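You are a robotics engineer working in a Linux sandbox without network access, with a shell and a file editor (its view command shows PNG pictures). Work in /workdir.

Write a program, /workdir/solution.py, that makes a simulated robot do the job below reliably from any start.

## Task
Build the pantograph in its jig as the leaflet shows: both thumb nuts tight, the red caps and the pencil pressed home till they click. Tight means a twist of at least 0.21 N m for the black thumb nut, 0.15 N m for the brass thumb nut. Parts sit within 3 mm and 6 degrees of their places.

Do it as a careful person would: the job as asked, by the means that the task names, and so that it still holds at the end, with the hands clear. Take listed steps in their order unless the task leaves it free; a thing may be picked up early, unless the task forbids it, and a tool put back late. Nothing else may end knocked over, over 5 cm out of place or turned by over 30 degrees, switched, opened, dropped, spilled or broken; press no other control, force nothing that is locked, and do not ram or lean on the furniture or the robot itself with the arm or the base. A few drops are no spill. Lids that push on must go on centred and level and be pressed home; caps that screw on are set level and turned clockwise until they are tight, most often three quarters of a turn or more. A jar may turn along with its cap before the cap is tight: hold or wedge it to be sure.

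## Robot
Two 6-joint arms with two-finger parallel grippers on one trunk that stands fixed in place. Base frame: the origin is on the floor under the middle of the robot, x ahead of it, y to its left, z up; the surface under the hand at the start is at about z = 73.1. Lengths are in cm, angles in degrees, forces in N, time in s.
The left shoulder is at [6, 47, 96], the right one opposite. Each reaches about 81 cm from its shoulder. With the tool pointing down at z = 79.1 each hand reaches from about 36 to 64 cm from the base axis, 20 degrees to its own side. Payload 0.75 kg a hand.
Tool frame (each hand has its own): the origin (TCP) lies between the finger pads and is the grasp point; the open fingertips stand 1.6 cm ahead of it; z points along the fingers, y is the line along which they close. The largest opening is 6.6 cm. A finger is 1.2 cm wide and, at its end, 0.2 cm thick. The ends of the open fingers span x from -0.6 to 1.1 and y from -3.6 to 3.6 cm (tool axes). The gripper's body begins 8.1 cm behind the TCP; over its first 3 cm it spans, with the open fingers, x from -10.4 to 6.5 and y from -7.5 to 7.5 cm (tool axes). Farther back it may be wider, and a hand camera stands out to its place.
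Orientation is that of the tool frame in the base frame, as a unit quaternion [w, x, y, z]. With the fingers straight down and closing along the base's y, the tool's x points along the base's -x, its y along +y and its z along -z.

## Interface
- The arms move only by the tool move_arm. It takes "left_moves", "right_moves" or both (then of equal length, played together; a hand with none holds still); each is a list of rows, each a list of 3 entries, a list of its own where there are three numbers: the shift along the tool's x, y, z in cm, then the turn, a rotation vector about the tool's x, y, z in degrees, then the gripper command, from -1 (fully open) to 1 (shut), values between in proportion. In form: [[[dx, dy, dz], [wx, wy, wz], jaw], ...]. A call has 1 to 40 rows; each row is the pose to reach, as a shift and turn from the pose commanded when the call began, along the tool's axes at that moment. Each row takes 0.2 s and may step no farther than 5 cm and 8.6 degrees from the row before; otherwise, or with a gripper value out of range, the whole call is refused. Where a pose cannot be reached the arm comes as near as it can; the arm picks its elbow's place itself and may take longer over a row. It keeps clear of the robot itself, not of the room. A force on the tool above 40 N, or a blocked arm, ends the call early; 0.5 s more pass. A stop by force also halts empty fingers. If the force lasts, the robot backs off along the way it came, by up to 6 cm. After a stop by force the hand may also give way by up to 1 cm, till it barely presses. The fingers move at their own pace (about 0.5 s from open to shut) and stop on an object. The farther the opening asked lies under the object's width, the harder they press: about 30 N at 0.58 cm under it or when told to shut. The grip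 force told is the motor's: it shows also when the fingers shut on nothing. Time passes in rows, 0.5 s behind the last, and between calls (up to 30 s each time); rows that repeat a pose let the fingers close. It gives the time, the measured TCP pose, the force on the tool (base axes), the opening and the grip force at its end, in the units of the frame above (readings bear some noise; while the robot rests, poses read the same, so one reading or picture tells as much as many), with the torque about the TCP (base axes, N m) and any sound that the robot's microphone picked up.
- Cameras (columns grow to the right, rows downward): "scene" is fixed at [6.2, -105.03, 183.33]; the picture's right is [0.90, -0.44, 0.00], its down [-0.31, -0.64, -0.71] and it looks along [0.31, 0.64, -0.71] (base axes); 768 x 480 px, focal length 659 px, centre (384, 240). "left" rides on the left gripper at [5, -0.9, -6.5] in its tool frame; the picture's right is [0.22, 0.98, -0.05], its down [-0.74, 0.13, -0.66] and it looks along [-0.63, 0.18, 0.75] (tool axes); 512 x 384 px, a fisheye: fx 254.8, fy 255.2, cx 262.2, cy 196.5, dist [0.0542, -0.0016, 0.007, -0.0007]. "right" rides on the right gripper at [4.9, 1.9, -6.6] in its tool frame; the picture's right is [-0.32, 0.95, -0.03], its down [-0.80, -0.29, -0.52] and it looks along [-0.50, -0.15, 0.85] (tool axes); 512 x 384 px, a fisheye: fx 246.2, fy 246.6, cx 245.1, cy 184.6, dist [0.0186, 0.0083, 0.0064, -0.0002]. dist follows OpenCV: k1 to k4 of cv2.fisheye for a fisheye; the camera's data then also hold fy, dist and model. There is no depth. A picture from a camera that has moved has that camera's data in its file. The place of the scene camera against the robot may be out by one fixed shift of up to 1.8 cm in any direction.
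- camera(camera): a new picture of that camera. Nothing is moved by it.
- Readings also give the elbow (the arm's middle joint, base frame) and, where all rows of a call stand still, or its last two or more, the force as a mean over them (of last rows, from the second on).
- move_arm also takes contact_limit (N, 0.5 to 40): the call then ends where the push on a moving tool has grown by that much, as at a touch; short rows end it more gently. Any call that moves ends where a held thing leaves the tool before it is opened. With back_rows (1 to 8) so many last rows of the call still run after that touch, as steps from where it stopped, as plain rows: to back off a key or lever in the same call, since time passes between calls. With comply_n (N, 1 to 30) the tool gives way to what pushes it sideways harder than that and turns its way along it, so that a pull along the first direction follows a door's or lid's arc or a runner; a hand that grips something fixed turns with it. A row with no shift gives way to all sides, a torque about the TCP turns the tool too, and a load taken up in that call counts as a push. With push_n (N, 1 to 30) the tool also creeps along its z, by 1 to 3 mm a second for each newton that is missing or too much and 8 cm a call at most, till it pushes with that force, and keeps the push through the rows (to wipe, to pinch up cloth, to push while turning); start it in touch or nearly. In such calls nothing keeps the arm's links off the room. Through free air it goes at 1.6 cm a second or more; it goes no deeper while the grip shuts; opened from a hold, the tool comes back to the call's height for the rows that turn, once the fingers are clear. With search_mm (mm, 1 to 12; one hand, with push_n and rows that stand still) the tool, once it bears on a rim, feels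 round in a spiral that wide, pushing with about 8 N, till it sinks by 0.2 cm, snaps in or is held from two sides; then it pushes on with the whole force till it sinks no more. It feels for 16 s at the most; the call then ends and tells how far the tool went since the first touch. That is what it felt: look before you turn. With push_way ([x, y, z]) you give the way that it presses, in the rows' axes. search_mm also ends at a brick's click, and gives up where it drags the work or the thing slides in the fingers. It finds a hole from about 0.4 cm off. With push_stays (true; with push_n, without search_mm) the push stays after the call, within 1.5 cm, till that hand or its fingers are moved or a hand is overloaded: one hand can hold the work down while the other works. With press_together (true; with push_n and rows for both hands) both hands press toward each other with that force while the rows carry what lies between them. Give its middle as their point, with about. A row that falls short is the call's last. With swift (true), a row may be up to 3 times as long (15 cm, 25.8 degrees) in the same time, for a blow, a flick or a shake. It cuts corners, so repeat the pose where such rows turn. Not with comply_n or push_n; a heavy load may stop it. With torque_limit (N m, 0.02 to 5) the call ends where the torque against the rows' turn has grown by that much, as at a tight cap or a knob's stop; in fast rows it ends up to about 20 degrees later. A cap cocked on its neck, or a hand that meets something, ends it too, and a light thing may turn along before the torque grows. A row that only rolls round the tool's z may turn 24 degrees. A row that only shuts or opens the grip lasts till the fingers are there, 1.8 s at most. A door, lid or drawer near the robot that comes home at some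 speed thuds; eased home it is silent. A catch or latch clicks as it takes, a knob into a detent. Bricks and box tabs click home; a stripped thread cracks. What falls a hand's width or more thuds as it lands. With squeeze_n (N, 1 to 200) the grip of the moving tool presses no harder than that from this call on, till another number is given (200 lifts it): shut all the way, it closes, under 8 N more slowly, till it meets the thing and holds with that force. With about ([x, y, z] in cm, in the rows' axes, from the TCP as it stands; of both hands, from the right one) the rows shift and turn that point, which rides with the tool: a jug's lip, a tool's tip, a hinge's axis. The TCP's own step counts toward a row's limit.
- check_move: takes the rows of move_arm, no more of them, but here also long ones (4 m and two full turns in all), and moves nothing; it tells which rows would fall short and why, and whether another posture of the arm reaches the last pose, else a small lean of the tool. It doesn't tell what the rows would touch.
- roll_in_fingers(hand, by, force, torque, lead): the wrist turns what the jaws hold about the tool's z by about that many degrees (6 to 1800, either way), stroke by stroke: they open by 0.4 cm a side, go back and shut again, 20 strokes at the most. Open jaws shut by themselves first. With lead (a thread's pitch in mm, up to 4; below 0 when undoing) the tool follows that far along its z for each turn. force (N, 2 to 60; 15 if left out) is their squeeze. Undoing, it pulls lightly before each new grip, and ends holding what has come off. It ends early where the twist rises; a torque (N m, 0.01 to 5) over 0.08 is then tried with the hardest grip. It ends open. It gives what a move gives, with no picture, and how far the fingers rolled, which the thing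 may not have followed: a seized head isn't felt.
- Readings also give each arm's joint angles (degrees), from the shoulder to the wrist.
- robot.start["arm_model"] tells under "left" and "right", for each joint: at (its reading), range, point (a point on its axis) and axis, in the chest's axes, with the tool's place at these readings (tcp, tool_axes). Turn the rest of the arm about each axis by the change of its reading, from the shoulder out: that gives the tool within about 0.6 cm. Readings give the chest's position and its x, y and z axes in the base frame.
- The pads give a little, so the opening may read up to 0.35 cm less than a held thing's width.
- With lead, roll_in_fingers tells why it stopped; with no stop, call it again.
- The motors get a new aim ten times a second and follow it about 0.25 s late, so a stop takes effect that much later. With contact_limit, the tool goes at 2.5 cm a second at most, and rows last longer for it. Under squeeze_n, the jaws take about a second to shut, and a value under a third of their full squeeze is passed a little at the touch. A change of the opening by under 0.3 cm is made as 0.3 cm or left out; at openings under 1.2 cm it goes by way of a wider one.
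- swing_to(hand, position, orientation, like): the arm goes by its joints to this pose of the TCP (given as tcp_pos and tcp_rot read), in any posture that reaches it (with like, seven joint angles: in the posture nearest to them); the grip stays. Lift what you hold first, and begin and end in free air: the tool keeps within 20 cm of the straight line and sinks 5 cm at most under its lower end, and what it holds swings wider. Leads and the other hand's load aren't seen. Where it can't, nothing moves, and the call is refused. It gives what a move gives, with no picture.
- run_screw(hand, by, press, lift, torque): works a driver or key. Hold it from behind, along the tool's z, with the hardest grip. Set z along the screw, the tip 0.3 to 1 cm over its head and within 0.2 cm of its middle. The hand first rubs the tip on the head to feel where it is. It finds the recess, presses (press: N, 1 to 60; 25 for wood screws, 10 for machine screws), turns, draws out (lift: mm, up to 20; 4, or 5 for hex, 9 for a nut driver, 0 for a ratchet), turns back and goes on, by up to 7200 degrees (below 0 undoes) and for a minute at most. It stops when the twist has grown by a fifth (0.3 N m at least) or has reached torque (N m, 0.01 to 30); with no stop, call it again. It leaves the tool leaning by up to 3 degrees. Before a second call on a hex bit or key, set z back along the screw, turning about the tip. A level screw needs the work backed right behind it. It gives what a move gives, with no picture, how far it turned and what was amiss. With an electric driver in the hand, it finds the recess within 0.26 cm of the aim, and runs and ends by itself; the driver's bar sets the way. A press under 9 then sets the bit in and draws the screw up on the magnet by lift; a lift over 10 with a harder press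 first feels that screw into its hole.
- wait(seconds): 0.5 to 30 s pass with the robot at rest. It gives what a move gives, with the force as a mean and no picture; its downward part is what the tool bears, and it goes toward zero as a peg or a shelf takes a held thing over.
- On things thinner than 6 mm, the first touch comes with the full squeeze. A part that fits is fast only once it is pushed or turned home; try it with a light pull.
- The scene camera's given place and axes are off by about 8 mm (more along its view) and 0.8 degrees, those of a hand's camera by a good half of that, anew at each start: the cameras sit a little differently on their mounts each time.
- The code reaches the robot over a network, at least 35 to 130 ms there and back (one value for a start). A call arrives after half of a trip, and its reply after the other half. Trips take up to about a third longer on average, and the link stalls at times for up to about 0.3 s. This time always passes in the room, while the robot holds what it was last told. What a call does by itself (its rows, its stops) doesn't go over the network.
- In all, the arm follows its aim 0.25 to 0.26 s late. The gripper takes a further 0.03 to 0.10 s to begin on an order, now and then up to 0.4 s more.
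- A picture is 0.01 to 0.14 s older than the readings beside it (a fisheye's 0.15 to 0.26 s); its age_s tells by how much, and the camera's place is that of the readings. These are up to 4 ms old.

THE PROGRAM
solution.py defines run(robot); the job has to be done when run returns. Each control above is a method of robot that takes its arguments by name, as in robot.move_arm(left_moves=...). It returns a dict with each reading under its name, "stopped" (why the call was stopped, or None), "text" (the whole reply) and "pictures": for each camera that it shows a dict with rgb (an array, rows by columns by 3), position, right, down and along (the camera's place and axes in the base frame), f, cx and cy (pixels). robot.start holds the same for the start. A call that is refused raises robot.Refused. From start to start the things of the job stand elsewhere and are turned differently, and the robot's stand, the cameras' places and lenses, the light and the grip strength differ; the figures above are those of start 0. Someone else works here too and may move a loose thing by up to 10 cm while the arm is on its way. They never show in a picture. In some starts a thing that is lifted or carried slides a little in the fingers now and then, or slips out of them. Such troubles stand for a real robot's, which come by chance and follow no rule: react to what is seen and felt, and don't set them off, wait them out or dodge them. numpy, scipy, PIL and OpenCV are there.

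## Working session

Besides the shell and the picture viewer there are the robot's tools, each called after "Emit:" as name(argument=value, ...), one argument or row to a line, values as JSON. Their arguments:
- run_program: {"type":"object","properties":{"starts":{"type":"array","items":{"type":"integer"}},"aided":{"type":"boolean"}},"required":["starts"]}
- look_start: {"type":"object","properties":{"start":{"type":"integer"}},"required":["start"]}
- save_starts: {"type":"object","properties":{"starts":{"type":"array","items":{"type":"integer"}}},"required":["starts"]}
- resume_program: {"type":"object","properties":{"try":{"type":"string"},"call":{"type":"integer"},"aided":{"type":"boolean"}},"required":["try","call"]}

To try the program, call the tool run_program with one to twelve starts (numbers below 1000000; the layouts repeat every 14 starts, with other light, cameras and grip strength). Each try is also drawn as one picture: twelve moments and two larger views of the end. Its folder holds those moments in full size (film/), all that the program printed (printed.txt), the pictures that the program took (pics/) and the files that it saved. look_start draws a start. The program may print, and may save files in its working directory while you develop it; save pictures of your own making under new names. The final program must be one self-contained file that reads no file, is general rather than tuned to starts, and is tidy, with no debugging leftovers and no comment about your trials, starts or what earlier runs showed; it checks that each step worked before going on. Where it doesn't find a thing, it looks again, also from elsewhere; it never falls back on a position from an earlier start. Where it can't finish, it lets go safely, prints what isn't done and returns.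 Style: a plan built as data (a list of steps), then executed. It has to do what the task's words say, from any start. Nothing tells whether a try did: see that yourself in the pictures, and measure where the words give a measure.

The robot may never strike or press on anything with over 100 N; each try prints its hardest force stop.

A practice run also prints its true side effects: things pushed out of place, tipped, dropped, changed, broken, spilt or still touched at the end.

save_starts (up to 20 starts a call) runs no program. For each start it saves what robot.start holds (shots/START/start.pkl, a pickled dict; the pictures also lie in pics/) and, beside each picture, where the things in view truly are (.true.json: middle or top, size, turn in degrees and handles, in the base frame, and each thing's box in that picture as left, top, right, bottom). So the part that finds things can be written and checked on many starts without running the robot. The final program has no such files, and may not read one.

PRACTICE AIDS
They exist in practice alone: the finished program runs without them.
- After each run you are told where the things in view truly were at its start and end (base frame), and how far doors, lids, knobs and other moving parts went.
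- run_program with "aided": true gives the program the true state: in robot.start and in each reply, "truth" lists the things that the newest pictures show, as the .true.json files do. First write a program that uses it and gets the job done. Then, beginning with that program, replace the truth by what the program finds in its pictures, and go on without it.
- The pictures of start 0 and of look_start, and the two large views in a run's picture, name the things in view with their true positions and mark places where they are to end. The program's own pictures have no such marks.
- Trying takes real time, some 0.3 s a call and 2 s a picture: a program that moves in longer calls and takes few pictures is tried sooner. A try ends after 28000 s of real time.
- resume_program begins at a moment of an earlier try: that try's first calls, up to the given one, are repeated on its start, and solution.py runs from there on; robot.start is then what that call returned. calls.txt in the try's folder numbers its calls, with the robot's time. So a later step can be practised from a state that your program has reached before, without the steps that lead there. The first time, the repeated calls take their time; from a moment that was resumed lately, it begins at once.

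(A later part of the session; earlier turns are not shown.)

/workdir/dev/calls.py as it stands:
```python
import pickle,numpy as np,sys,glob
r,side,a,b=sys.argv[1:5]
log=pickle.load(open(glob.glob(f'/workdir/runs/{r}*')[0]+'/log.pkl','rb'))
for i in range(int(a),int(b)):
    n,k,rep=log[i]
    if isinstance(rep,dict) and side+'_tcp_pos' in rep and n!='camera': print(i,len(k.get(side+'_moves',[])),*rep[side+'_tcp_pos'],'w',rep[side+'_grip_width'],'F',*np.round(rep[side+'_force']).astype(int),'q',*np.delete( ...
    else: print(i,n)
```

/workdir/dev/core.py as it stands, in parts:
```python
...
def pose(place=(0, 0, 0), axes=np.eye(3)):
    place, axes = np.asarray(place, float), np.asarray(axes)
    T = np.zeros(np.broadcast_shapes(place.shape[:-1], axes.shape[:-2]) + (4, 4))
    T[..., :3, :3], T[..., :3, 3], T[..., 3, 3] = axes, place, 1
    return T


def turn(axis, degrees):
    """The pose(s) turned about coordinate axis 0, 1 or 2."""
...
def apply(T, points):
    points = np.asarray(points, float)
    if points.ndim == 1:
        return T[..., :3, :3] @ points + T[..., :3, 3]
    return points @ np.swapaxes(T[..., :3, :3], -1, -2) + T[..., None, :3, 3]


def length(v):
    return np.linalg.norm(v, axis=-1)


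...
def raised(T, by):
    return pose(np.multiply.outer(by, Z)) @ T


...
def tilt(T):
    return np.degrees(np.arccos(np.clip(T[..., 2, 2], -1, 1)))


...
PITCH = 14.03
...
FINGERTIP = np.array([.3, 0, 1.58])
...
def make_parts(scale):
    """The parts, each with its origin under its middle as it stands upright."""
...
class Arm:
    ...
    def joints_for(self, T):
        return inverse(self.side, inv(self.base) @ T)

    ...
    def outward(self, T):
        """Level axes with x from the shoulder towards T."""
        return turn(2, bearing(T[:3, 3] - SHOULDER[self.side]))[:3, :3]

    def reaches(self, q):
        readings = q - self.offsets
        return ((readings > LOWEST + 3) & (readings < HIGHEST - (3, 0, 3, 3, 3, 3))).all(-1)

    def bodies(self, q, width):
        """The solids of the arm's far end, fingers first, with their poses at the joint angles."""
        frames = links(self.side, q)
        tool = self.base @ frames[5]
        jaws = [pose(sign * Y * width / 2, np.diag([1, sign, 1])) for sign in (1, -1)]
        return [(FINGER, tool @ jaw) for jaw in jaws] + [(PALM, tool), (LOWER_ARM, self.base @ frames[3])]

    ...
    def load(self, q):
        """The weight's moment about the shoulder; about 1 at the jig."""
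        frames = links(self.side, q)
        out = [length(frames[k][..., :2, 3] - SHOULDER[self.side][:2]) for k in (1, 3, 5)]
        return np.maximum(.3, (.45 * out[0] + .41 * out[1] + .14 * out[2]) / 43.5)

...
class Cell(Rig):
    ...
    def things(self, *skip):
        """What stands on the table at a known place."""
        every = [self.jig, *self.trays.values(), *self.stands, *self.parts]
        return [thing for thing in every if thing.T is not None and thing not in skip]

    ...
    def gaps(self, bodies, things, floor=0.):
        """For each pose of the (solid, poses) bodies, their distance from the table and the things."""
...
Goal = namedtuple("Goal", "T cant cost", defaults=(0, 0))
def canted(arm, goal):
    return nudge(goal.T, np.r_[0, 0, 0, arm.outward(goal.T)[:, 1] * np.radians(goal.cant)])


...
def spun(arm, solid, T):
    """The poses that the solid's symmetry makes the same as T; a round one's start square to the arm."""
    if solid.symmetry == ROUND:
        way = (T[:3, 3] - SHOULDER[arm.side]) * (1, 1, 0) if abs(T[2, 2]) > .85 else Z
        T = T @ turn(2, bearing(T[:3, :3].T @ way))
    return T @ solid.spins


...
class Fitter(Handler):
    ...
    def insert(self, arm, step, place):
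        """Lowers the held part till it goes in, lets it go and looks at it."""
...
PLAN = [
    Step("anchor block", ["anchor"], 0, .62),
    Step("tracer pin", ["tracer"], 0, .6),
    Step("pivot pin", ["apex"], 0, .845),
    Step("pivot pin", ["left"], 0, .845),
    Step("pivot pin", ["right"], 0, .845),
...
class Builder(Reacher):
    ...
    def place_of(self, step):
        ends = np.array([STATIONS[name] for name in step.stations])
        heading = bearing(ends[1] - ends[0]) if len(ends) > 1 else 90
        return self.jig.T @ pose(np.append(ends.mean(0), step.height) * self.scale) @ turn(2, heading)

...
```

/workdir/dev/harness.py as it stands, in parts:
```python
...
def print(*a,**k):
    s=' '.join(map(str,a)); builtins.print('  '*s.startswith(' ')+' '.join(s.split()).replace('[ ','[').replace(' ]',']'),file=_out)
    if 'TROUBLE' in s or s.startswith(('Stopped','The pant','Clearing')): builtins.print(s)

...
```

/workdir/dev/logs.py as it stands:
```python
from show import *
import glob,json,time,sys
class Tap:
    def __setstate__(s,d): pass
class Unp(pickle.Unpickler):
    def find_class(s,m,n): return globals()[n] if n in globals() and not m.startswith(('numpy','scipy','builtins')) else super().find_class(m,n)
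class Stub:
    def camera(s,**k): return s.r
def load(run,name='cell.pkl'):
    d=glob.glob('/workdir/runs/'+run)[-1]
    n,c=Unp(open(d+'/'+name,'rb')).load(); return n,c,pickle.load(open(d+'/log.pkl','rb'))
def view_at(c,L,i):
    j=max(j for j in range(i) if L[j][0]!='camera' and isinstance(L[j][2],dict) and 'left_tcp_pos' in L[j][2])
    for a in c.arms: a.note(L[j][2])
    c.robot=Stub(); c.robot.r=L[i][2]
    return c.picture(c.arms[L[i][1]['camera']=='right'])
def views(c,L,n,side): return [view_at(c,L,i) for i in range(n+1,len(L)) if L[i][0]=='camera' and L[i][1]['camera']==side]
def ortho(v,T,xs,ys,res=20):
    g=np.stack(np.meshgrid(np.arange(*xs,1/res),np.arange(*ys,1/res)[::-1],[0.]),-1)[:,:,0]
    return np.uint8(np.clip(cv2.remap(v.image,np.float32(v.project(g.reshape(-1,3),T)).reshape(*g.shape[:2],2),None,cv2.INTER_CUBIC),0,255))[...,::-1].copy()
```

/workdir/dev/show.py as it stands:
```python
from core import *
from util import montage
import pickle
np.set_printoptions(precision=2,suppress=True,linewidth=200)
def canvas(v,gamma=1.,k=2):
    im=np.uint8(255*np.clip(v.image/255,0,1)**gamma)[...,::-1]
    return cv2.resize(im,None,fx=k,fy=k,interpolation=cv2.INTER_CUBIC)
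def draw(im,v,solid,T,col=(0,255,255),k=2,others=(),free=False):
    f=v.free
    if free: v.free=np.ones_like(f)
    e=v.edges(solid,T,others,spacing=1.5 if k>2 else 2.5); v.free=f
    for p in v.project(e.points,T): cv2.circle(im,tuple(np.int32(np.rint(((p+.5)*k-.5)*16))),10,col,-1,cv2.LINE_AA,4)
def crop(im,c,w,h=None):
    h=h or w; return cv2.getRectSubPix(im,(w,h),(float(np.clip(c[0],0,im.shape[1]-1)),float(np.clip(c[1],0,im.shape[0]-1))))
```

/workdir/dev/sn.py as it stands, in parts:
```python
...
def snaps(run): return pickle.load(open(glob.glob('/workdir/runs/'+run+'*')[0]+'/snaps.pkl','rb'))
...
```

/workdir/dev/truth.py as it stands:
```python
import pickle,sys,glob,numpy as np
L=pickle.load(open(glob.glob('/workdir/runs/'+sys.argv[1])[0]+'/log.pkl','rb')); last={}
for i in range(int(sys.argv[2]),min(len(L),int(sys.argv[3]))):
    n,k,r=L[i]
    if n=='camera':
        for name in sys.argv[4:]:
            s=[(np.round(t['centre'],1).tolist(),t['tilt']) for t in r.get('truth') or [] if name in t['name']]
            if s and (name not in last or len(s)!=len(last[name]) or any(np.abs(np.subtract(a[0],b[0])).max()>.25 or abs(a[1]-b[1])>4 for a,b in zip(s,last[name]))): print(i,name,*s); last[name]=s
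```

```bash
cd /workdir && for s in 16 2 33; do echo == $s; awk '/^[0-9]+ red cap \[.apex/,/^[0-9]+ red cap \[.left/' runs/056_start$s/trace.txt | cut -c1-150 | head -32; done
```

```text
== 16
480 red cap ['apex']
  picked right w 0.59/0.69 m 0.70 lean 60 [0.49 0.56 6.15] [0.4 0.62 6.2]
  landed [0.1 0.12 0.13] [0.1 -2.8 0.4] [21. 1. -1.]
  F5 0.0 [-0.04 0.03 0.09] [-8. -1. 8.]
  F10 0.5 [-0.11 0.2 -0.03] [-3. 0. 11.]
  F14 2.2 [-0.21 0.23 -0.1] [11. 1. 11.]
  F18 5.4 [-0.4 0.22 -0.18] [-11. -0. 12.]
  F22 10.0 [-0.34 0.24 -0.22] [7. 0. 12.]
  F26 10.0 [-0.5 0.21 -0.36] [15. 0. 12.]
  F29 10.0 [-0.62 0.18 -0.36] [2. 1. 12.]
  F32 10.0 [-0.77 0.28 -0.41] [-9. 0. 15.]
  prod [38. 67.8 30.6 -1. 25.5 0.9] [0.01 0.02 0.05 -0.74 -0.55 0.58] 0.61 0.72
  prod [37.7 68.2 32.4 -0.1 18. 0.2] [-0.74 -0.08 0.57 -0.46 -8.2 -0.59] 0.61 0.53
  landed [0.03 -0.04 0.07] [-0. -7.7 -0.1] [20. 1. 1.]
  F5 0.0 [-0.02 -0.02 0.01] [-5. -0. 9.]
  F10 0.3 [-0.18 -0.03 -0.02] [17. 1. 11.]
  F14 2.9 [-0.28 -0.05 -0.04] [-9. 0. 12.]
  F18 7.2 [-0.3 0.01 -0.04] [6. 0. 10.]
  F22 10.0 [-0.37 0.02 -0.05] [13. 1. 13.]
  F26 10.0 [-0.45 0.03 -0.09] [11. -1. 13.]
  F29 10.0 [-0.63 -0.05 -0.13] [14. -0. 15.]
  F32 10.0 [-0.7 0.03 -0.13] [-0. -1. 14.]
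  prod [37.7 66.6 30.3 0.1 28.6 0.2] [-0.02 0.03 -0.02 0.2 0.12 0.24] 0.59 0.59
  landed [0.06 0.03 0.09] [0.1 -10.1 0.] [21. 1. -1.]
  F5 0.0 [-0.04 0.17 0.1] [0. -1. 4.]
  F10 0.6 [-0.09 0.12 -0.06] [16. 1. 13.]
  F14 2.0 [-0.25 0.22 -0.12] [-8. -0. 14.]
  F18 5.7 [-0.28 0.25 -0.11] [13. 1. 14.]
  F22 10.0 [-0.35 0.23 -0.14] [-14. -1. 13.]
  F26 10.0 [-0.49 0.21 -0.21] [9. 0. 14.]
  F29 10.0 [-1.76 0.26 -3.27] [-12. -0. 6.]
  prod [37.9 69.3 29.3 0.4 31.6 0.4] [-0.25 -0.01 0.32 0.06 -3.76 -0.07] 0.58 0.62
== 2
665 red cap ['apex']
  picked right w 0.59/0.69 m 0.75 lean 59 [0.16 0.93 6.89] [0.38 0.63 6.2]
  [675] move_arm: None ['right hand out of reach, approached as far as the arm can: row 33 (row 33: joint 2 at its end (1 is at the shoulder); short b
  prod [38.9 69.6 15.5 -3.9 34.6 1.2] [-0.2 -0.06 0.38 3.82 -3.27 -0.19] 0.66 0.74
  [679] move_arm: None ['right hand out of reach, approached as far as the arm can: row 1 (row 1: joint 2 at its end (1 is at the shoulder); short by 
  landed [0.12 -0.17 2.2] [-0.4 -19.3 -0.1] [16. 0. -4.]
  F5 0.0 [-0.47 -0.11 1.11] [10. -0. -4.]
  prod [37.6 58.2 60.1 0.5 -26.3 -1.9] [0.13 0.07 -0.22 0.45 1.94 0.26] 0.65 0.70
  landed [0.33 0.13 1.43] [-0.1 -18.4 0.2] [19. 2. -6.]
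  F5 0.0 [-0.35 0.14 0.2] [6. 0. -3.]
  F10 5.3 [-0.39 0.06 0.15] [-9. 0. -0.]
  F14 10.0 [-0.41 -0.02 0.01] [3. -1. 2.]
  F18 10.0 [-0.87 0.08 -1.46] [-6. -1. 4.]
  prod [37.6 61.1 59. -0.6 -24.7 -0.1] [-0.14 -0.03 0.22 0.75 -2.34 -0.2] 0.60 0.65
  landed [0.2 -0.06 1.01] [0.1 -12.9 -0.2] [20. 3. -5.]
  F5 0.0 [-0.31 -0.04 0.09] [16. 1. -3.]
  F10 4.6 [-0.43 0.13 0.03] [-5. 0. 4.]
  F14 10.0 [-0.39 0.04 0.07] [-0. -1. 3.]
  F18 10.0 [-0.44 0.17 -0.08] [-8. -1. 11.]
  F22 10.0 [-0.54 0.12 -0.44] [-5. -1. 14.]
  [723] move_arm: None ['heard: snap']
  F26 10.0 [-0.85 0.06 -1.32] [12. 4. 16.]
  prod [37.7 62.3 38.8 -0.1 21.3 0.3] [0.04 -0.01 -0.08 0.15 0.08 -0.16] 0.66 0.78
  grip [-1.55 -0.07 0.24 0.94 -9.53 -0.28] m 0.60 [-13.8 60.2 41.5 55.7 72.3 -88.4] 0
  grip [-0.01 0.01 -0.03 0.12 -0.36 0.09] m 0.67 [0.5 42.2 71. 1. 28.5 -0.3] 0
  settled [0.16 -0.17 0.98] [-0.5 -6. -0.3] [12. -1. -4.]
  pecked [-0.13 -0.02 0.5] [-0.1 -12.2 -0.4] [11. 1. -4.]
  pecked [-0.46 -0.13 0.55] [-0.4 -12.6 -0.3] [9. -0. -4.]
  settled [-1. -0.03 1.83] [-0.3 -13.1 -0.4] [9. 1. -4.]
  pecked [-1.43 0.04 1.76] [-0.1 -12.5 -0.3] [4. 0. 0.]
  pecked [-1.77 -0.05 1.63] [-0.4 -12.6 -0.4] [2. -0. 4.]
  settled [-2.24 0.01 2.45] [-0.2 -12.8 -0.5] [4. -0. -4.]
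== 33
499 red cap ['apex']
  picked right w 0.64/0.71 m 0.74 lean 60 [0.1 0.7 6.28] [0.14 0.74 6.37]
  landed [0.06 -0.02 0.04] [0.1 -3.4 -0.2] [16. -1. 1.]
  F5 0.0 [0.05 0.06 0.04] [8. -0. 7.]
  F10 -0.8 [-0.27 0.07 -0.37] [12. 0. 13.]
  F14 3.3 [-0.34 0.04 -0.46] [4. 0. 16.]
  F18 8.3 [-0.27 0.09 -0.46] [-13. 1. 20.]
  [522] move_arm: None ['heard: snap']
  F22 10.0 [-0.26 0.02 -0.49] [2. -0. 23.]
  prod [37.3 63.7 37.5 -0.4 23.6 0.7] [-0.03 -0.07 0.15 0.56 -0.98 -0.63] 0.58 0.64
  grip [-0.8 -0.15 0.66 0.98 -8.81 -1.29] m 0.62 [-13.2 61.4 45.2 58.8 86.3 -101.3] 0
  grip [-0.01 -0.01 0. 0.07 -0.26 -0.3] m 0.60 [-11.3 58.9 44.7 50.3 85.2 -97.1] 0
  settled [-0.06 -0.04 0.43] [0.4 1.5 0.2] [-9. 3. -1.]
  pecked [-0.04 -0.01 0.03] [0.4 1.2 0.] [5. -3. 0.]
  pecked [-0.03 -0.02 -0.51] [0.3 0.9 -0.2] [7. -2. 0.]
  lower [0.11 -0.06 1.01] [0.1 -0.1 0.] [11. -5. 1.]
  lower [0.06 -0.1 0.51] [-0.2 -0.3 -0.1] [10. -3. -1.]
  lower [0.18 -0.03 0.38] [-0.1 -0.8 -0.1] [7. -3. 3.]
  lower [0.21 -0.04 0.39] [-0.1 -0.9 -0.] [8. -4. 3.]
  lower [0.2 0.1 0.37] [0.3 -1.1 -0.1] [13. -5. 4.]
  grip [0.27 -0.02 -0.41 -0.11 3.77 -0.43] m 0.66 [-11. 59.7 43.9 49.9 85.3 -96.5] 0
  settled [-0.04 -0.02 0.28] [0.4 1.4 0.1] [-0. -1. -1.]
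  pecked [-0.18 0.06 -0.31] [0.6 1.4 -0.2] [12. -4. -1.]
  pecked [-0.11 0.03 -0.43] [0.4 1.1 -0.1] [8. -2. -0.]
  lower [0.08 0.01 1.2] [0.2 0.1 -0.1] [7. -3. 0.]
  lower [-0.05 -0.03 0.54] [0. -0. -0.3] [4. -1. -0.]
  lower [0.23 -0.05 0.42] [-0.2 -1.3 -0.] [7. -3. 1.]
  lower [0.24 0.03 0.41] [0. -1.4 -0.1] [12. -6. 3.]
  lower [0.29 0.15 0.4] [0.4 -1.6 -0.1] [14. -4. 3.]
  grip [0.16 -0.04 -0.3 -0.09 2.81 -0.72] m 0.59 [-11.9 60.7 43.8 53.6 86.2 -97.7] 0
  settled [-0.05 -0.06 0.21] [0.4 1.5 -0.1] [-7. 2. -1.]
  pecked [-0.08 -0.04 -0.13] [0.3 1.1 0.1] [9. -4. -2.]
```

```bash
cd /workdir && python3 dev/truth.py 056_start33 1108 1356 "pencil" | cut -c1-200 | head -60; python3 - <<'E'
import pickle
L=pickle.load(open('/workdir/runs/056_start33/log.pkl','rb'))
for t in L[0][2]['truth']:
    if 'pencil' in t['name'] or 'stand' in t['name'] or 'tube' in t['name']: print(t)
E
```

```text
1108 pencil ([56.9, -9.4, 76.5], 0) ([61.9, -48.2, 73.2], 90)
1126 pencil ([56.9, -9.4, 76.5], 0) ([32.6, 0.5, 75.0], 90)
1133 pencil ([56.9, -9.4, 76.5], 0) ([32.5, 0.2, 73.2], 90)
1142 pencil ([56.9, -9.4, 76.5], 0) ([47.4, -18.4, 83.1], 7)
1156 pencil ([56.8, -9.5, 76.8], 2) ([47.6, -18.6, 83.4], 7)
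1167 pencil ([56.7, -9.6, 77.3], 1) ([47.7, -18.4, 83.3], 7)
1178 pencil ([56.7, -9.6, 77.3], 1) ([52.2, -19.8, 74.4], 64)
1298 pencil ([56.7, -9.6, 77.3], 1) ([47.5, -18.7, 83.5], 18)
1302 pencil ([56.7, -9.6, 77.3], 1) ([47.3, -18.6, 83.2], 7)
1312 pencil ([56.7, -9.6, 76.9], 2) ([49.0, -23.0, 73.7], 93)
1341 pencil ([56.7, -9.6, 76.9], 2) ([47.2, -18.5, 83.5], 5)
1351 pencil ([56.7, -9.6, 76.9], 2) ([50.4, -19.9, 74.6], 61)
{'name': 'pencil bar', 'centre': [46.4, 36.6, 74.9], 'size': [29.2, 1.9, 2.0], 'yaw': -160.0, 'tilt': 0, 'foot_top_z': [73.9, 75.9]}
{'name': 'green pencil', 'centre': [64.2, -42.1, 77.8], 'size': [1.3, 1.3, 8.5], 'yaw': 177.0, 'tilt': 0, 'foot_top_z': [73.6, 82.1]}
```

```bash
cd /workdir && python3 dev/calls.py 056_start33 right 1338 1353; python3 - <<'E'
import pickle,numpy as np,cv2
L=pickle.load(open('/workdir/runs/056_start33/log.pkl','rb'))
ims=[]
for i in range(1338,1354):
    n,k,r=L[i]
    if n=='camera':
        im=np.array(r['pictures'][k['camera']]['rgb']).copy(); cv2.putText(im,'%d %s'%(i,k['camera']),(5,20),0,.6,(255,0,0),2); ims.append(im)
print(len(ims))
cv2.imwrite('tmp/a.png',np.vstack([np.hstack(ims[:2]),np.hstack(ims[2:4])])[...,::-1])
E
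```

```text
1338 2 50.06 -26.17 74.45 w 0.64 F -5 -2 0 q 15.0 45.3 87.7 34.2 50.9 68.8
1339 12 50.22 -26.13 79.02 w 0.64 F -6 -2 0 q 14.9 45.4 77.1 28.2 68.8 80.3
1340 33 48.32 -19.18 87.13 w 0.64 F -13 -3 3 q 13.5 55.2 62.1 60.4 98.4 -116.9
1341 camera
1342 0 48.32 -19.18 87.12 w 0.64 F -12 -3 4 q 13.5 55.2 62.1 60.4 98.4 -116.9
1343 camera
1344 5 47.96 -19.45 85.59 w 0.64 F 7 1 0 q 13.1 55.2 65.3 60.4 95.9 -122.0
1345 5 48.0 -19.45 85.26 w 0.64 F 3 0 0 q 13.1 55.2 65.9 60.4 95.1 -123.3
1346 6 47.85 -19.47 84.77 w 0.64 F 4 2 0 q 13.1 55.2 66.8 60.4 94.2 -124.5
1347 5 47.88 -19.46 84.25 w 0.64 F 3 0 1 q 13.1 55.2 67.6 60.3 93.0 -126.5
1348 5 47.63 -19.48 83.51 w 0.64 F 6 2 0 q 13.1 55.2 69.0 60.3 91.6 -128.3
1349 2 47.64 -19.48 83.5 w 1.92 F 5 0 -1 q 13.1 55.2 69.0 60.3 91.6 -128.5
1350 7 47.6 -19.48 85.96 w 1.92 F -8 -2 0 q 13.1 55.2 65.5 61.0 97.3 -119.7
1351 camera
1352 camera
4
```

View /workdir/tmp/a.png

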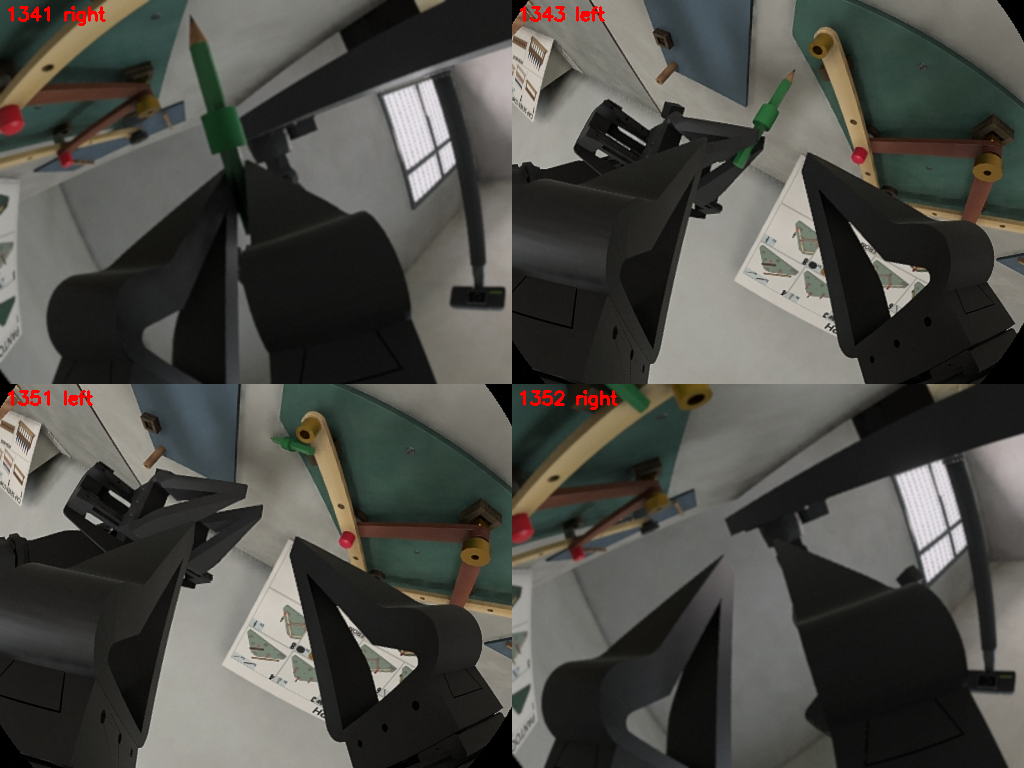

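```bash
cd /workdir && cat dev/t34.py | head -30; cat dev/sn.py | head -30; python3 - <<'E'
import pickle,numpy as np
L=pickle.load(open('/workdir/runs/056_start33/log.pkl','rb'))
for i in (1108,1142,1144,1156,1167,1178,1302,1312,1341,1343,1351):
    for t in L[i][2].get('truth') or []:
        if t['name']=='pencil bar':
            a=np.radians(t['yaw']); print(i,t['yaw'],t['centre'],np.round(np.array(t['centre'][:2])+13.75*np.array([np.cos(a),np.sin(a)]),2),t['foot_top_z'])
        if t['name']=='green pencil': print('   ',t)
E
```

```text
from logs import *
np.set_printoptions(precision=2,suppress=True,linewidth=200)
_d=Cell.detail
def detail(c,views,t,ch):
    r=_d(c,views,t,ch); print('      sleeve %.2f match %.2f'%(r[2].mean(),t.match),t.T[:3,3],'%.0f %.1f'%(bearing(t.T[:3,0]),tilt(t.T)), 'col %.2f'%np.mean([likeness(v.tint[v.index(v.project(np.array([[PITCH,0,1.6]])*c.scale,t.T))[0]],COLOURS['brass']) for v in views])); return r
Cell.detail=detail
for run,n0,off,a,cnt in (('049_start5',337,0,348,4),('049_start5',337,0,397,7),('052_start2',367,367,8,4),('052_start2',367,367,66,7),('039_start50',296,0,320,4)):
    n,c,L=load(run,'cell_%04d.pkl'%n0)
    ix=[i for i in range(a,len(L)) if L[i][0]=='camera'][:cnt][-4:]
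    V=[view_at(c,L,i) for i in ix]
    tr=[(t['centre'],t['tilt']) for i in ix for t in L[i][2].get('truth') or [] if t['name']=='pencil bar'][:1]
    print(run,ix,tr)
    bar=[p for p in c.parts if p.name=='pencil bar'][0]
    side=L[ix[0]][1]['camera']; centre=np.array(L[a][2]['left_tcp_pos' if 'left_moves' in L[a][1] else 'right_tcp_pos'])
    t=time.time(); print('  ',c.search(V,bar,centre,12,0),bar.T is not None and (bar.middle,tilt(bar.T)),round(time.time()-t))
"""sn.py run [name] : list snaps; sn.py run i j k .. : draw them"""
from logs import *
def mkview(t):
    im,free,T,f,cn,b,w=t; v=View(dict(f=f[0],fy=f[1],cx=cn[0],cy=cn[1],dist=b[:-1][::-1],rgb=im),T); v.image=np.float32(im); v.free=free; v.balance(w); return v
def snaps(run): return pickle.load(open(glob.glob('/workdir/runs/'+run+'*')[0]+'/snaps.pkl','rb'))
if __name__=='__main__':
    S=snaps(sys.argv[1]); a=sys.argv[2:]
    if not a or not a[0].isdigit():
        print(' | '.join('%d n%d %s %s %.2f'%(i,s['n'],s['tag'],'' if a else s['name'],s['match']) for i,s in enumerate(S) if not a or a[0]==s['name']))
    else:
        import os
        k=int(os.environ.get('K',3)); W=int(os.environ.get('W',400)); ims=[]
        for i in map(int,a):
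            s=S[i]; so=make_parts(s['scale'])[s['name']]
            for t in s['views'][-int(os.environ.get('N',2)):]:
                v=mkview(t); im=canvas(v,float(os.environ.get('G',.8)),k)
                if not os.environ.get('RAW'): draw(im,v,so,s['T'],k=k)
                ims.append(crop(im,v.project(np.array(eval(os.environ['AT']),float) if 'AT' in os.environ else so.middle,s['T'])*k,W))
        montage(ims,int(os.environ.get('C',4)),'/workdir/tmp/m.png')
1108 -138.0 [56.9, -9.4, 76.5] [ 46.68 -18.6 ] [75.4, 77.5]
    {'name': 'green pencil', 'centre': [61.9, -48.2, 73.2], 'size': [1.3, 1.3, 8.5], 'yaw': 157.0, 'tilt': 90, 'foot_top_z': [72.3, 74.0]}
1142 -138.0 [56.9, -9.4, 76.5] [ 46.68 -18.6 ] [75.4, 77.5]
    {'name': 'green pencil', 'centre': [47.4, -18.4, 83.1], 'size': [1.3, 1.3, 8.5], 'yaw': 13.0, 'tilt': 7, 'foot_top_z': [78.8, 87.4]}
1144 -138.0 [56.9, -9.4, 76.5] [ 46.68 -18.6 ] [75.4, 77.5]
    {'name': 'green pencil', 'centre': [47.4, -18.4, 83.1], 'size': [1.3, 1.3, 8.5], 'yaw': 13.0, 'tilt': 7, 'foot_top_z': [78.8, 87.4]}
1156 -139.0 [56.8, -9.5, 76.8] [ 46.42 -18.52] [75.3, 78.3]
    {'name': 'green pencil', 'centre': [47.6, -18.6, 83.4], 'size': [1.3, 1.3, 8.5], 'yaw': 8.0, 'tilt': 7, 'foot_top_z': [79.1, 87.8]}
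1167 -142.0 [56.7, -9.6, 77.3] [ 45.86 -18.07] [76.0, 78.5]
    {'name': 'green pencil', 'centre': [47.7, -18.4, 83.3], 'size': [1.3, 1.3, 8.5], 'yaw': 9.0, 'tilt': 7, 'foot_top_z': [79.0, 87.7]}
1178 -142.0 [56.7, -9.6, 77.3] [ 45.86 -18.07] [76.0, 78.5]
    {'name': 'green pencil', 'centre': [52.2, -19.8, 74.4], 'size': [1.3, 1.3, 8.5], 'yaw': 7.0, 'tilt': 64, 'foot_top_z': [71.7, 77.0]}
1302 -142.0 [56.7, -9.6, 77.3] [ 45.86 -18.07] [76.0, 78.5]
    {'name': 'green pencil', 'centre': [47.3, -18.6, 83.2], 'size': [1.3, 1.3, 8.5], 'yaw': -40.0, 'tilt': 7, 'foot_top_z': [78.8, 87.5]}
1312 -142.0 [56.7, -9.6, 76.9] [ 45.86 -18.07] [75.3, 78.5]
    {'name': 'green pencil', 'centre': [49.0, -23.0, 73.7], 'size': [1.3, 1.3, 8.5], 'yaw': -170.0, 'tilt': 93, 'foot_top_z': [72.6, 74.8]}
1341 -142.0 [56.7, -9.6, 76.9] [ 45.86 -18.07] [75.3, 78.5]
    {'name': 'green pencil', 'centre': [47.2, -18.5, 83.5], 'size': [1.3, 1.3, 8.5], 'yaw': 96.0, 'tilt': 5, 'foot_top_z': [79.1, 87.8]}
1343 -142.0 [56.7, -9.6, 76.9] [ 45.86 -18.07] [75.3, 78.5]
    {'name': 'green pencil', 'centre': [47.2, -18.6, 83.5], 'size': [1.3, 1.3, 8.5], 'yaw': 96.0, 'tilt': 5, 'foot_top_z': [79.1, 87.8]}
1351 -142.0 [56.7, -9.6, 76.9] [ 45.86 -18.07] [75.3, 78.5]
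    {'name': 'green pencil', 'centre': [50.4, -19.9, 74.6], 'size': [1.3, 1.3, 8.5], 'yaw': 123.0, 'tilt': 61, 'foot_top_z': [71.9, 77.3]}
```

```bash
cd /workdir && cat dev/logs.py; cat > tmp/t40.py <<'E'
import sys; sys.path.insert(0,'/workdir/dev')
from logs import *
np.set_printoptions(precision=1,suppress=True,linewidth=200)
for run,n0 in (('056_start16',480),('056_start33',499)):
    n,c,L=load(run,'cell_%04d.pkl'%n0)
    arm=c.arms[1]; print(run,'offs',arm.offsets, 'sag',arm.sag)
    T=c.place_of(PLAN[9]); top=raised(T,1.46*c.scale+.15)
    pen=[p for p in c.parts if p.name=='pencil'][0]; print(pen.T[:3,3],tilt(pen.T),[ (s.name,s.T[:3,3]) for s in c.stands])
    for h,depth in ((7,.9),(7.8,.9),(7.8,.6)):
        for pitch in (60,65,70,75,80):
            G=canted(arm,Goal(pose(top[:3,3],arm.outward(top)),-3))
            g=pose((0,0,h*c.scale))@turn(1,180-pitch)@pose(depth*c.scale*Z-FINGERTIP)
            q=arm.joints_for(G@g)
            tools=spun(arm,pen.solid,pen.T)@g; qq=arm.joints_for(tools); ok=arm.reaches(qq)&(qq[:,4]>15)
            cl=c.gaps(arm.bodies(qq[ok],2.)[2:],c.things(pen)) if ok.any() else np.zeros(1)
            print(h,depth,pitch,q-arm.offsets,'palm %.1f'%c.gaps(arm.bodies(q[None],.7)[2:],c.things(pen))[0],'pick',ok.sum(),cl.max().round(1))
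E
python3 tmp/t40.py
```

```text
from show import *
import glob,json,time,sys
class Tap:
    def __setstate__(s,d): pass
class Unp(pickle.Unpickler):
    def find_class(s,m,n): return globals()[n] if n in globals() and not m.startswith(('numpy','scipy','builtins')) else super().find_class(m,n)
class Stub:
    def camera(s,**k): return s.r
def load(run,name='cell.pkl'):
    d=glob.glob('/workdir/runs/'+run)[-1]
    n,c=Unp(open(d+'/'+name,'rb')).load(); return n,c,pickle.load(open(d+'/log.pkl','rb'))
def view_at(c,L,i):
    j=max(j for j in range(i) if L[j][0]!='camera' and isinstance(L[j][2],dict) and 'left_tcp_pos' in L[j][2])
    for a in c.arms: a.note(L[j][2])
    c.robot=Stub(); c.robot.r=L[i][2]
    return c.picture(c.arms[L[i][1]['camera']=='right'])
def views(c,L,n,side): return [view_at(c,L,i) for i in range(n+1,len(L)) if L[i][0]=='camera' and L[i][1]['camera']==side]
def ortho(v,T,xs,ys,res=20):
    g=np.stack(np.meshgrid(np.arange(*xs,1/res),np.arange(*ys,1/res)[::-1],[0.]),-1)[:,:,0]
    return np.uint8(np.clip(cv2.remap(v.image,np.float32(v.project(g.reshape(-1,3),T)).reshape(*g.shape[:2],2),None,cv2.INTER_CUBIC),0,255))[...,::-1].copy()
056_start16 offs [-1.  -0.1  0.2  1.1  0.8 -1.9] sag {-1: np.float64(3.949371227441266), 1: np.float64(0.2765413599353928)}
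[ 69.6 -46.3  73.5] 0.0995098534746835 [('pencil stand', array([ 69.6, -46.3,  73.1])), ('tracer stand', array([ 63.7, -44. ,  73.1]))]
7 0.9 60 [38.6 69.4 34.8 -2.  11.9  2.7] palm 3.0 pick 4 3.0
7 0.9 65 [38.6 68.2 40.5 -4.3  2.5  5. ] palm 3.0 pick 4 3.0
7 0.9 70 [38.6 68.3 43.9  0.7 -6.  -0.1] palm 3.0 pick 2 3.0
7 0.9 75 [ 38.6  69.1  45.7  -0.5 -13.7   1.1] palm 3.0 pick 0 0.0
7 0.9 80 [ 38.6  70.7  46.1  -0.8 -20.7   1.4] palm 2.4 pick 0 0.0
7.8 0.9 60 [38.6 68.4 35.4 -2.  12.3  2.7] palm 3.0 pick 4 3.0
7.8 0.9 65 [38.6 67.2 41.1 -4.   2.9  4.7] palm 3.0 pick 4 3.0
7.8 0.9 70 [38.6 67.2 44.6  0.9 -5.6 -0.2] palm 3.0 pick 2 3.0
7.8 0.9 75 [ 38.6  68.   46.5  -0.5 -13.3   1.1] palm 3.0 pick 2 3.0
7.8 0.9 80 [ 38.6  69.5  47.1  -0.8 -20.4   1.4] palm 3.0 pick 0 0.0
7.8 0.6 60 [38.6 67.2 37.6 -2.1 11.4  2.7] palm 3.0 pick 4 3.0
7.8 0.6 65 [38.6 66.2 43.  -5.   2.   5.6] palm 3.0 pick 4 3.0
7.8 0.6 70 [38.6 66.2 46.4  0.6 -6.5  0. ] palm 3.0 pick 2 3.0
7.8 0.6 75 [ 38.6  67.1  48.2  -0.5 -14.2   1.1] palm 3.0 pick 2 3.0
7.8 0.6 80 [ 38.6  68.7  48.8  -0.8 -21.3   1.4] palm 3.0 pick 0 0.0
056_start33 offs [ 0.4 -0.1 -0.2 -1.8 -0.2 -1.6] sag {-1: np.float64(3.3220508903257233), 1: np.float64(0.11919881488700218)}
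[ 64.4 -42.5  73.6] 0.8953829541121067 [('pencil stand', array([ 64.3, -42.4,  73.2])), ('tracer stand', array([ 57.7, -41.9,  73.2]))]
7 0.9 60 [36.8 64.8 43.4  1.1  9.2  2. ] palm 3.0 pick 6 3.0
7 0.9 65 [ 36.8  64.2  47.9 -24.7   0.3  27.9] palm 3.0 pick 4 3.0
7 0.9 70 [36.8 64.5 50.8  2.1 -7.9  1. ] palm 3.0 pick 4 3.0
7 0.9 75 [ 36.8  65.5  52.4   1.8 -15.5   1.3] palm 3.0 pick 3 3.0
7 0.9 80 [ 36.8  67.1  52.8   1.7 -22.5   1.4] palm 2.8 pick 1 3.0
7.8 0.9 60 [36.8 63.8 43.8  1.1  9.8  2. ] palm 3.0 pick 6 3.0
7.8 0.9 65 [36.8 63.2 48.4 -5.1  0.8  8.2] palm 3.0 pick 4 3.0
7.8 0.9 70 [36.8 63.4 51.4  2.1 -7.4  1. ] palm 3.0 pick 4 3.0
7.8 0.9 75 [ 36.8  64.4  53.1   1.8 -15.1   1.3] palm 3.0 pick 4 3.0
7.8 0.9 80 [ 36.8  65.9  53.6   1.7 -22.2   1.4] palm 3.0 pick 1 3.0
7.8 0.6 60 [36.8 62.8 45.6  1.   9.   2.1] palm 3.0 pick 6 3.0
7.8 0.6 65 [ 36.8  62.3  50.   62.7   0.1 -59.6] palm 3.0 pick 4 3.0
7.8 0.6 70 [36.8 62.6 52.9  2.1 -8.1  1. ] palm 3.0 pick 4 3.0
7.8 0.6 75 [ 36.8  63.6  54.6   1.8 -15.8   1.3] palm 3.0 pick 4 3.0
7.8 0.6 80 [ 36.8  65.2  55.1   1.7 -22.9   1.4] palm 3.0 pick 2 3.0
```

```bash
cd /workdir && python3 dev/truth.py 056_start33 499 640 "green" | cut -c1-200 | head -20; awk '/^[0-9]+ red cap \[.apex/,/^[0-9]+ red cap \[.left/' runs/056_start33/trace.txt | cut -c1-150 | tail -12; python3 dev/calls.py 056_start33 right 526 545;  python3 dev/sn.py 056_start33 pencil
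```

```text
499 green ([64.1, -42.1, 77.8], 0)
511 green ([66.6, -0.4, 82.3], 1)
526 green ([64.3, -42.4, 83.2], 5)
544 green ([64.0, -42.7, 83.0], 14)
573 green ([61.9, -48.2, 73.2], 90)
  lower [0.23 -0.05 0.42] [-0.2 -1.3 -0.] [7. -3. 1.]
  lower [0.24 0.03 0.41] [0. -1.4 -0.1] [12. -6. 3.]
  lower [0.29 0.15 0.4] [0.4 -1.6 -0.1] [14. -4. 3.]
  grip [0.16 -0.04 -0.3 -0.09 2.81 -0.72] m 0.59 [-11.9 60.7 43.8 53.6 86.2 -97.7] 0
  settled [-0.05 -0.06 0.21] [0.4 1.5 -0.1] [-7. 2. -1.]
  pecked [-0.08 -0.04 -0.13] [0.3 1.1 0.1] [9. -4. -2.]
  pecked [-0.09 -0.02 -0.66] [0.3 0.8 -0.2] [6. -3. 0.]
  lower [0.01 -0.02 0.56] [-0.2 -0.3 -0.1] [10. -4. -2.]
  lower [0.04 -0.05 -0.02] [-0.5 -1.5 0.2] [10. -3. -1.]
  seated False 0.06 164 [0. 0. 0.1 0. 0. 0.]
  seated True 0.60 38 [-0.01 -0.01 0.04 0.3 0.34 0.15]
578 red cap ['left']
526 camera
527 7 64.57 -43.05 86.85 w 0.64 F 3 -1 3 q -11.6 59.0 44.9 52.1 85.3 -95.5
528 camera
529 camera
530 4 64.48 -43.03 85.42 w 0.64 F 11 -3 -1 q -11.6 59.0 47.5 52.0 82.8 -97.6
531 1 64.48 -42.93 85.6 w 0.64 F -7 2 -2 q -11.5 59.0 47.2 52.2 83.1 -98.1
532 1 64.59 -42.98 85.79 w 0.64 F -1 0 -1 q -11.5 59.0 46.8 52.2 83.1 -97.8
533 1 64.52 -42.96 85.37 w 0.64 F 12 -3 -2 q -11.5 59.0 47.7 52.2 82.5 -97.8
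534 1 64.47 -42.94 85.51 w 0.64 F 1 -1 -3 q -11.5 59.0 47.4 52.2 83.0 -97.7
535 1 64.57 -42.91 85.85 w 0.64 F -9 2 -1 q -11.5 59.0 46.7 52.2 83.3 -97.7
536 6 64.57 -42.88 85.45 w 0.64 F 6 -2 0 q -11.5 59.0 47.6 52.4 82.5 -98.4
537 6 64.54 -42.89 84.91 w 0.64 F 8 -2 0 q -11.5 59.0 48.7 52.6 81.5 -99.4
538 5 64.57 -42.91 84.47 w 0.64 F 11 -4 1 q -11.5 59.0 49.6 52.8 80.4 -101.0
539 5 64.49 -42.92 83.97 w 0.64 F 10 -2 -1 q -11.5 59.0 50.5 52.8 79.5 -101.9
540 5 64.56 -42.87 83.83 w 0.64 F 7 -2 3 q -11.5 58.9 50.9 53.2 79.0 -102.7
541 4 64.57 -42.87 83.84 w 0.64 F 8 -3 3 q -11.5 58.9 50.9 53.2 79.0 -102.7
542 4 64.54 -42.79 83.82 w 0.64 F 14 -4 4 q -11.5 58.9 51.3 53.7 78.9 -103.1
543 9 64.58 -42.91 86.32 w 0.64 F 4 -2 2 q -11.5 59.9 44.1 51.7 85.4 -94.9
544 camera
88 n502 grasp  0.74 | 89 n513 in_hand  0.59 | 90 n513 in_hand  0.58 | 92 n526 in_hand  0.60 | 93 n526 in_hand  0.68 | 94 n529 in_hand  0.62 | 95 n529 in_hand  0.63 | 96 n544 in_hand  0.67 | 97 n544 in_hand  0.68 | 98 n560 in_hand  0.60 | 99 n560 in_hand  0.60 | 100 n574 inspect NO  0.11 | 101 n576 inspect NO  0.06 | 127 n1119 grasp  0.67 | 128 n1126 in_hand  0.77 | 129 n1126 in_hand  0.79 | 130 n1133 grasp  0.67 | 131 n1144 in_hand  0.53 | 132 n1144 in_hand  0.55 | 133 n1157 in_hand  0.53 | 134 n1157 in_hand NO  0.50 | 135 n1169 in_hand  0.56 | 136 n1169 in_hand  0.53 | 137 n1179 inspect NO  0.11 | 138 n1181 inspect NO  0.10 | 139 n1188 inspect NO  0.07 | 140 n1219 inspect NO  0.08 | 141 n1249 inspect NO  0.10 | 142 n1279 inspect NO  0.09 | 143 n1289 grasp  0.51 | 144 n1300 in_hand  0.51 | 145 n1300 in_hand  0.58 | 146 n1303 in_hand  0.55 | 147 n1303 in_hand  0.69 | 148 n1313 inspect NO  0.09 | 149 n1315 inspect NO  0.11 | 150 n1321 inspect NO  0.09 | 151 n1332 grasp  0.65 | 152 n1343 in_hand  0.64 | 153 n1343 in_hand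  0.64 | 154 n1352 inspect NO  0.12 | 155 n1354 inspect NO  0.10
```

```bash
cd /workdir && K=2 W=330 C=4 python3 dev/sn.py 056_start33 95 97 99 132
```

```text
(no output)
```

View /workdir/tmp/m.png

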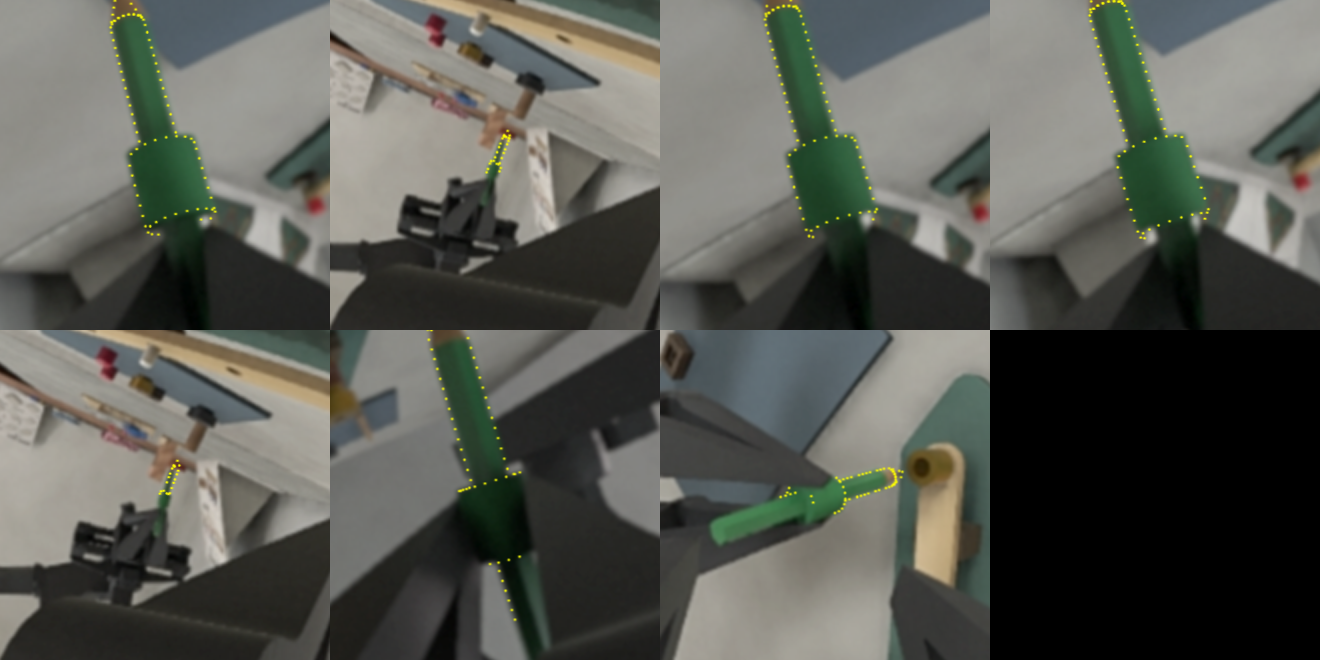

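```bash
cd /workdir && cat > tmp/t41.py <<'E'
import sys; sys.path.insert(0,'/workdir/dev')
from sn import *
np.set_printoptions(precision=2,suppress=True,linewidth=200)
n,c,L=load('056_start33','cell_1108.pkl'); S=snaps('056_start33'); so=make_parts(c.scale)['pencil']
for i in (90,93,95,97,99,132,133,136,147,153):
    s=S[i]; tr=[(t['centre'],t['tilt']) for j in range(s['n']-3,s['n']+1) if L[j][0]=='camera' for t in L[j][2].get('truth') or [] if t['name']=='green pencil'][-1]
    print(i,apply(s['T'],so.middle),'%.1f'%tilt(s['T']),tr,'tip',s['T'][:3,3])
for p in c.parts:
    if p.built: print(p.name,p.middle,[t['centre'] for j in (1142,1144) for t in L[j][2]['truth'] if length(np.array(t['centre'])-p.middle)<.8][:1])
print(c.place_of(PLAN[-1])[:3,3], c.scale); b=[p for p in c.parts if p.name=='pencil bar'][0]; print(apply(b.T,[PITCH*c.scale,0,2]))
E
python3 tmp/t41.py
```

```text
90 [66.83 -0.68 82.41] 1.3 ([66.6, -0.4, 82.3], 1) tip [66.93 -0.69 78.15]
93 [ 64.59 -42.36  83.19] 9.5 ([64.3, -42.4, 83.2], 5) tip [ 64.48 -41.66  78.98]
95 [ 64.32 -42.59  83.41] 2.9 ([64.1, -42.6, 83.4], 8) tip [ 64.11 -42.5   79.15]
97 [ 64.24 -42.82  83.  ] 4.2 ([64.0, -42.7, 83.0], 14) tip [ 63.97 -42.99  78.75]
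99 [ 64.24 -42.79  83.16] 3.3 ([64.0, -42.7, 83.1], 14) tip [ 64.01 -42.88  78.9 ]
132 [ 47.5  -18.55  83.23] 6.6 ([47.4, -18.4, 83.1], 7) tip [ 47.01 -18.64  78.99]
133 [ 47.79 -18.73  83.59] 6.8 ([47.6, -18.6, 83.4], 7) tip [ 47.44 -19.09  79.36]
136 [ 47.82 -18.53  83.52] 7.2 ([47.7, -18.4, 83.3], 7) tip [ 47.29 -18.45  79.29]
147 [ 47.59 -18.8   83.66] 6.5 ([47.3, -18.6, 83.2], 7) tip [ 47.18 -19.06  79.43]
153 [ 47.36 -18.68  83.62] 5.3 ([47.2, -18.6, 83.5], 5) tip [ 47.01 -18.85  79.37]
pencil bar [57.11 -9.81 76.52] [[56.9, -9.4, 76.5]]
anchor bar [56.33  7.8  75.26] [[56.2, 8.0, 75.2]]
short bar [51.38  3.26 75.79] [[51.1, 3.4, 75.7]]
short bar [51.76 -5.58 75.19] [[51.5, -5.3, 75.1]]
red cap [67.22 -0.53 76.83] [[67.0, -0.3, 76.8]]
red cap [56.38  7.79 76.84] [[56.2, 8.0, 76.8]]
red cap [57.15 -9.71 76.85] [[56.9, -9.4, 76.5]]
brass thumb nut [46.32 -1.42 76.92] [[46.1, -1.2, 76.8]]
tracer pin [46.34 -1.43 75.24] [[46.1, -1.2, 75.2]]
black thumb nut [45.57 16.18 76.31] [[45.3, 16.4, 76.2]]
anchor block [45.62 16.19 74.96] [[45.3, 16.4, 74.9]]
pivot pin [67.2  -0.48 75.4 ] [[67.0, -0.3, 75.2]]
pivot pin [56.41  7.83 75.39] [[56.2, 8.0, 75.2]]
pivot pin [57.13 -9.68 75.38] [[56.9, -9.5, 75.2]]
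[ 47.07 -18.92  73.62] 0.9725287276275969
[ 47.09 -19.06  77.56]
```

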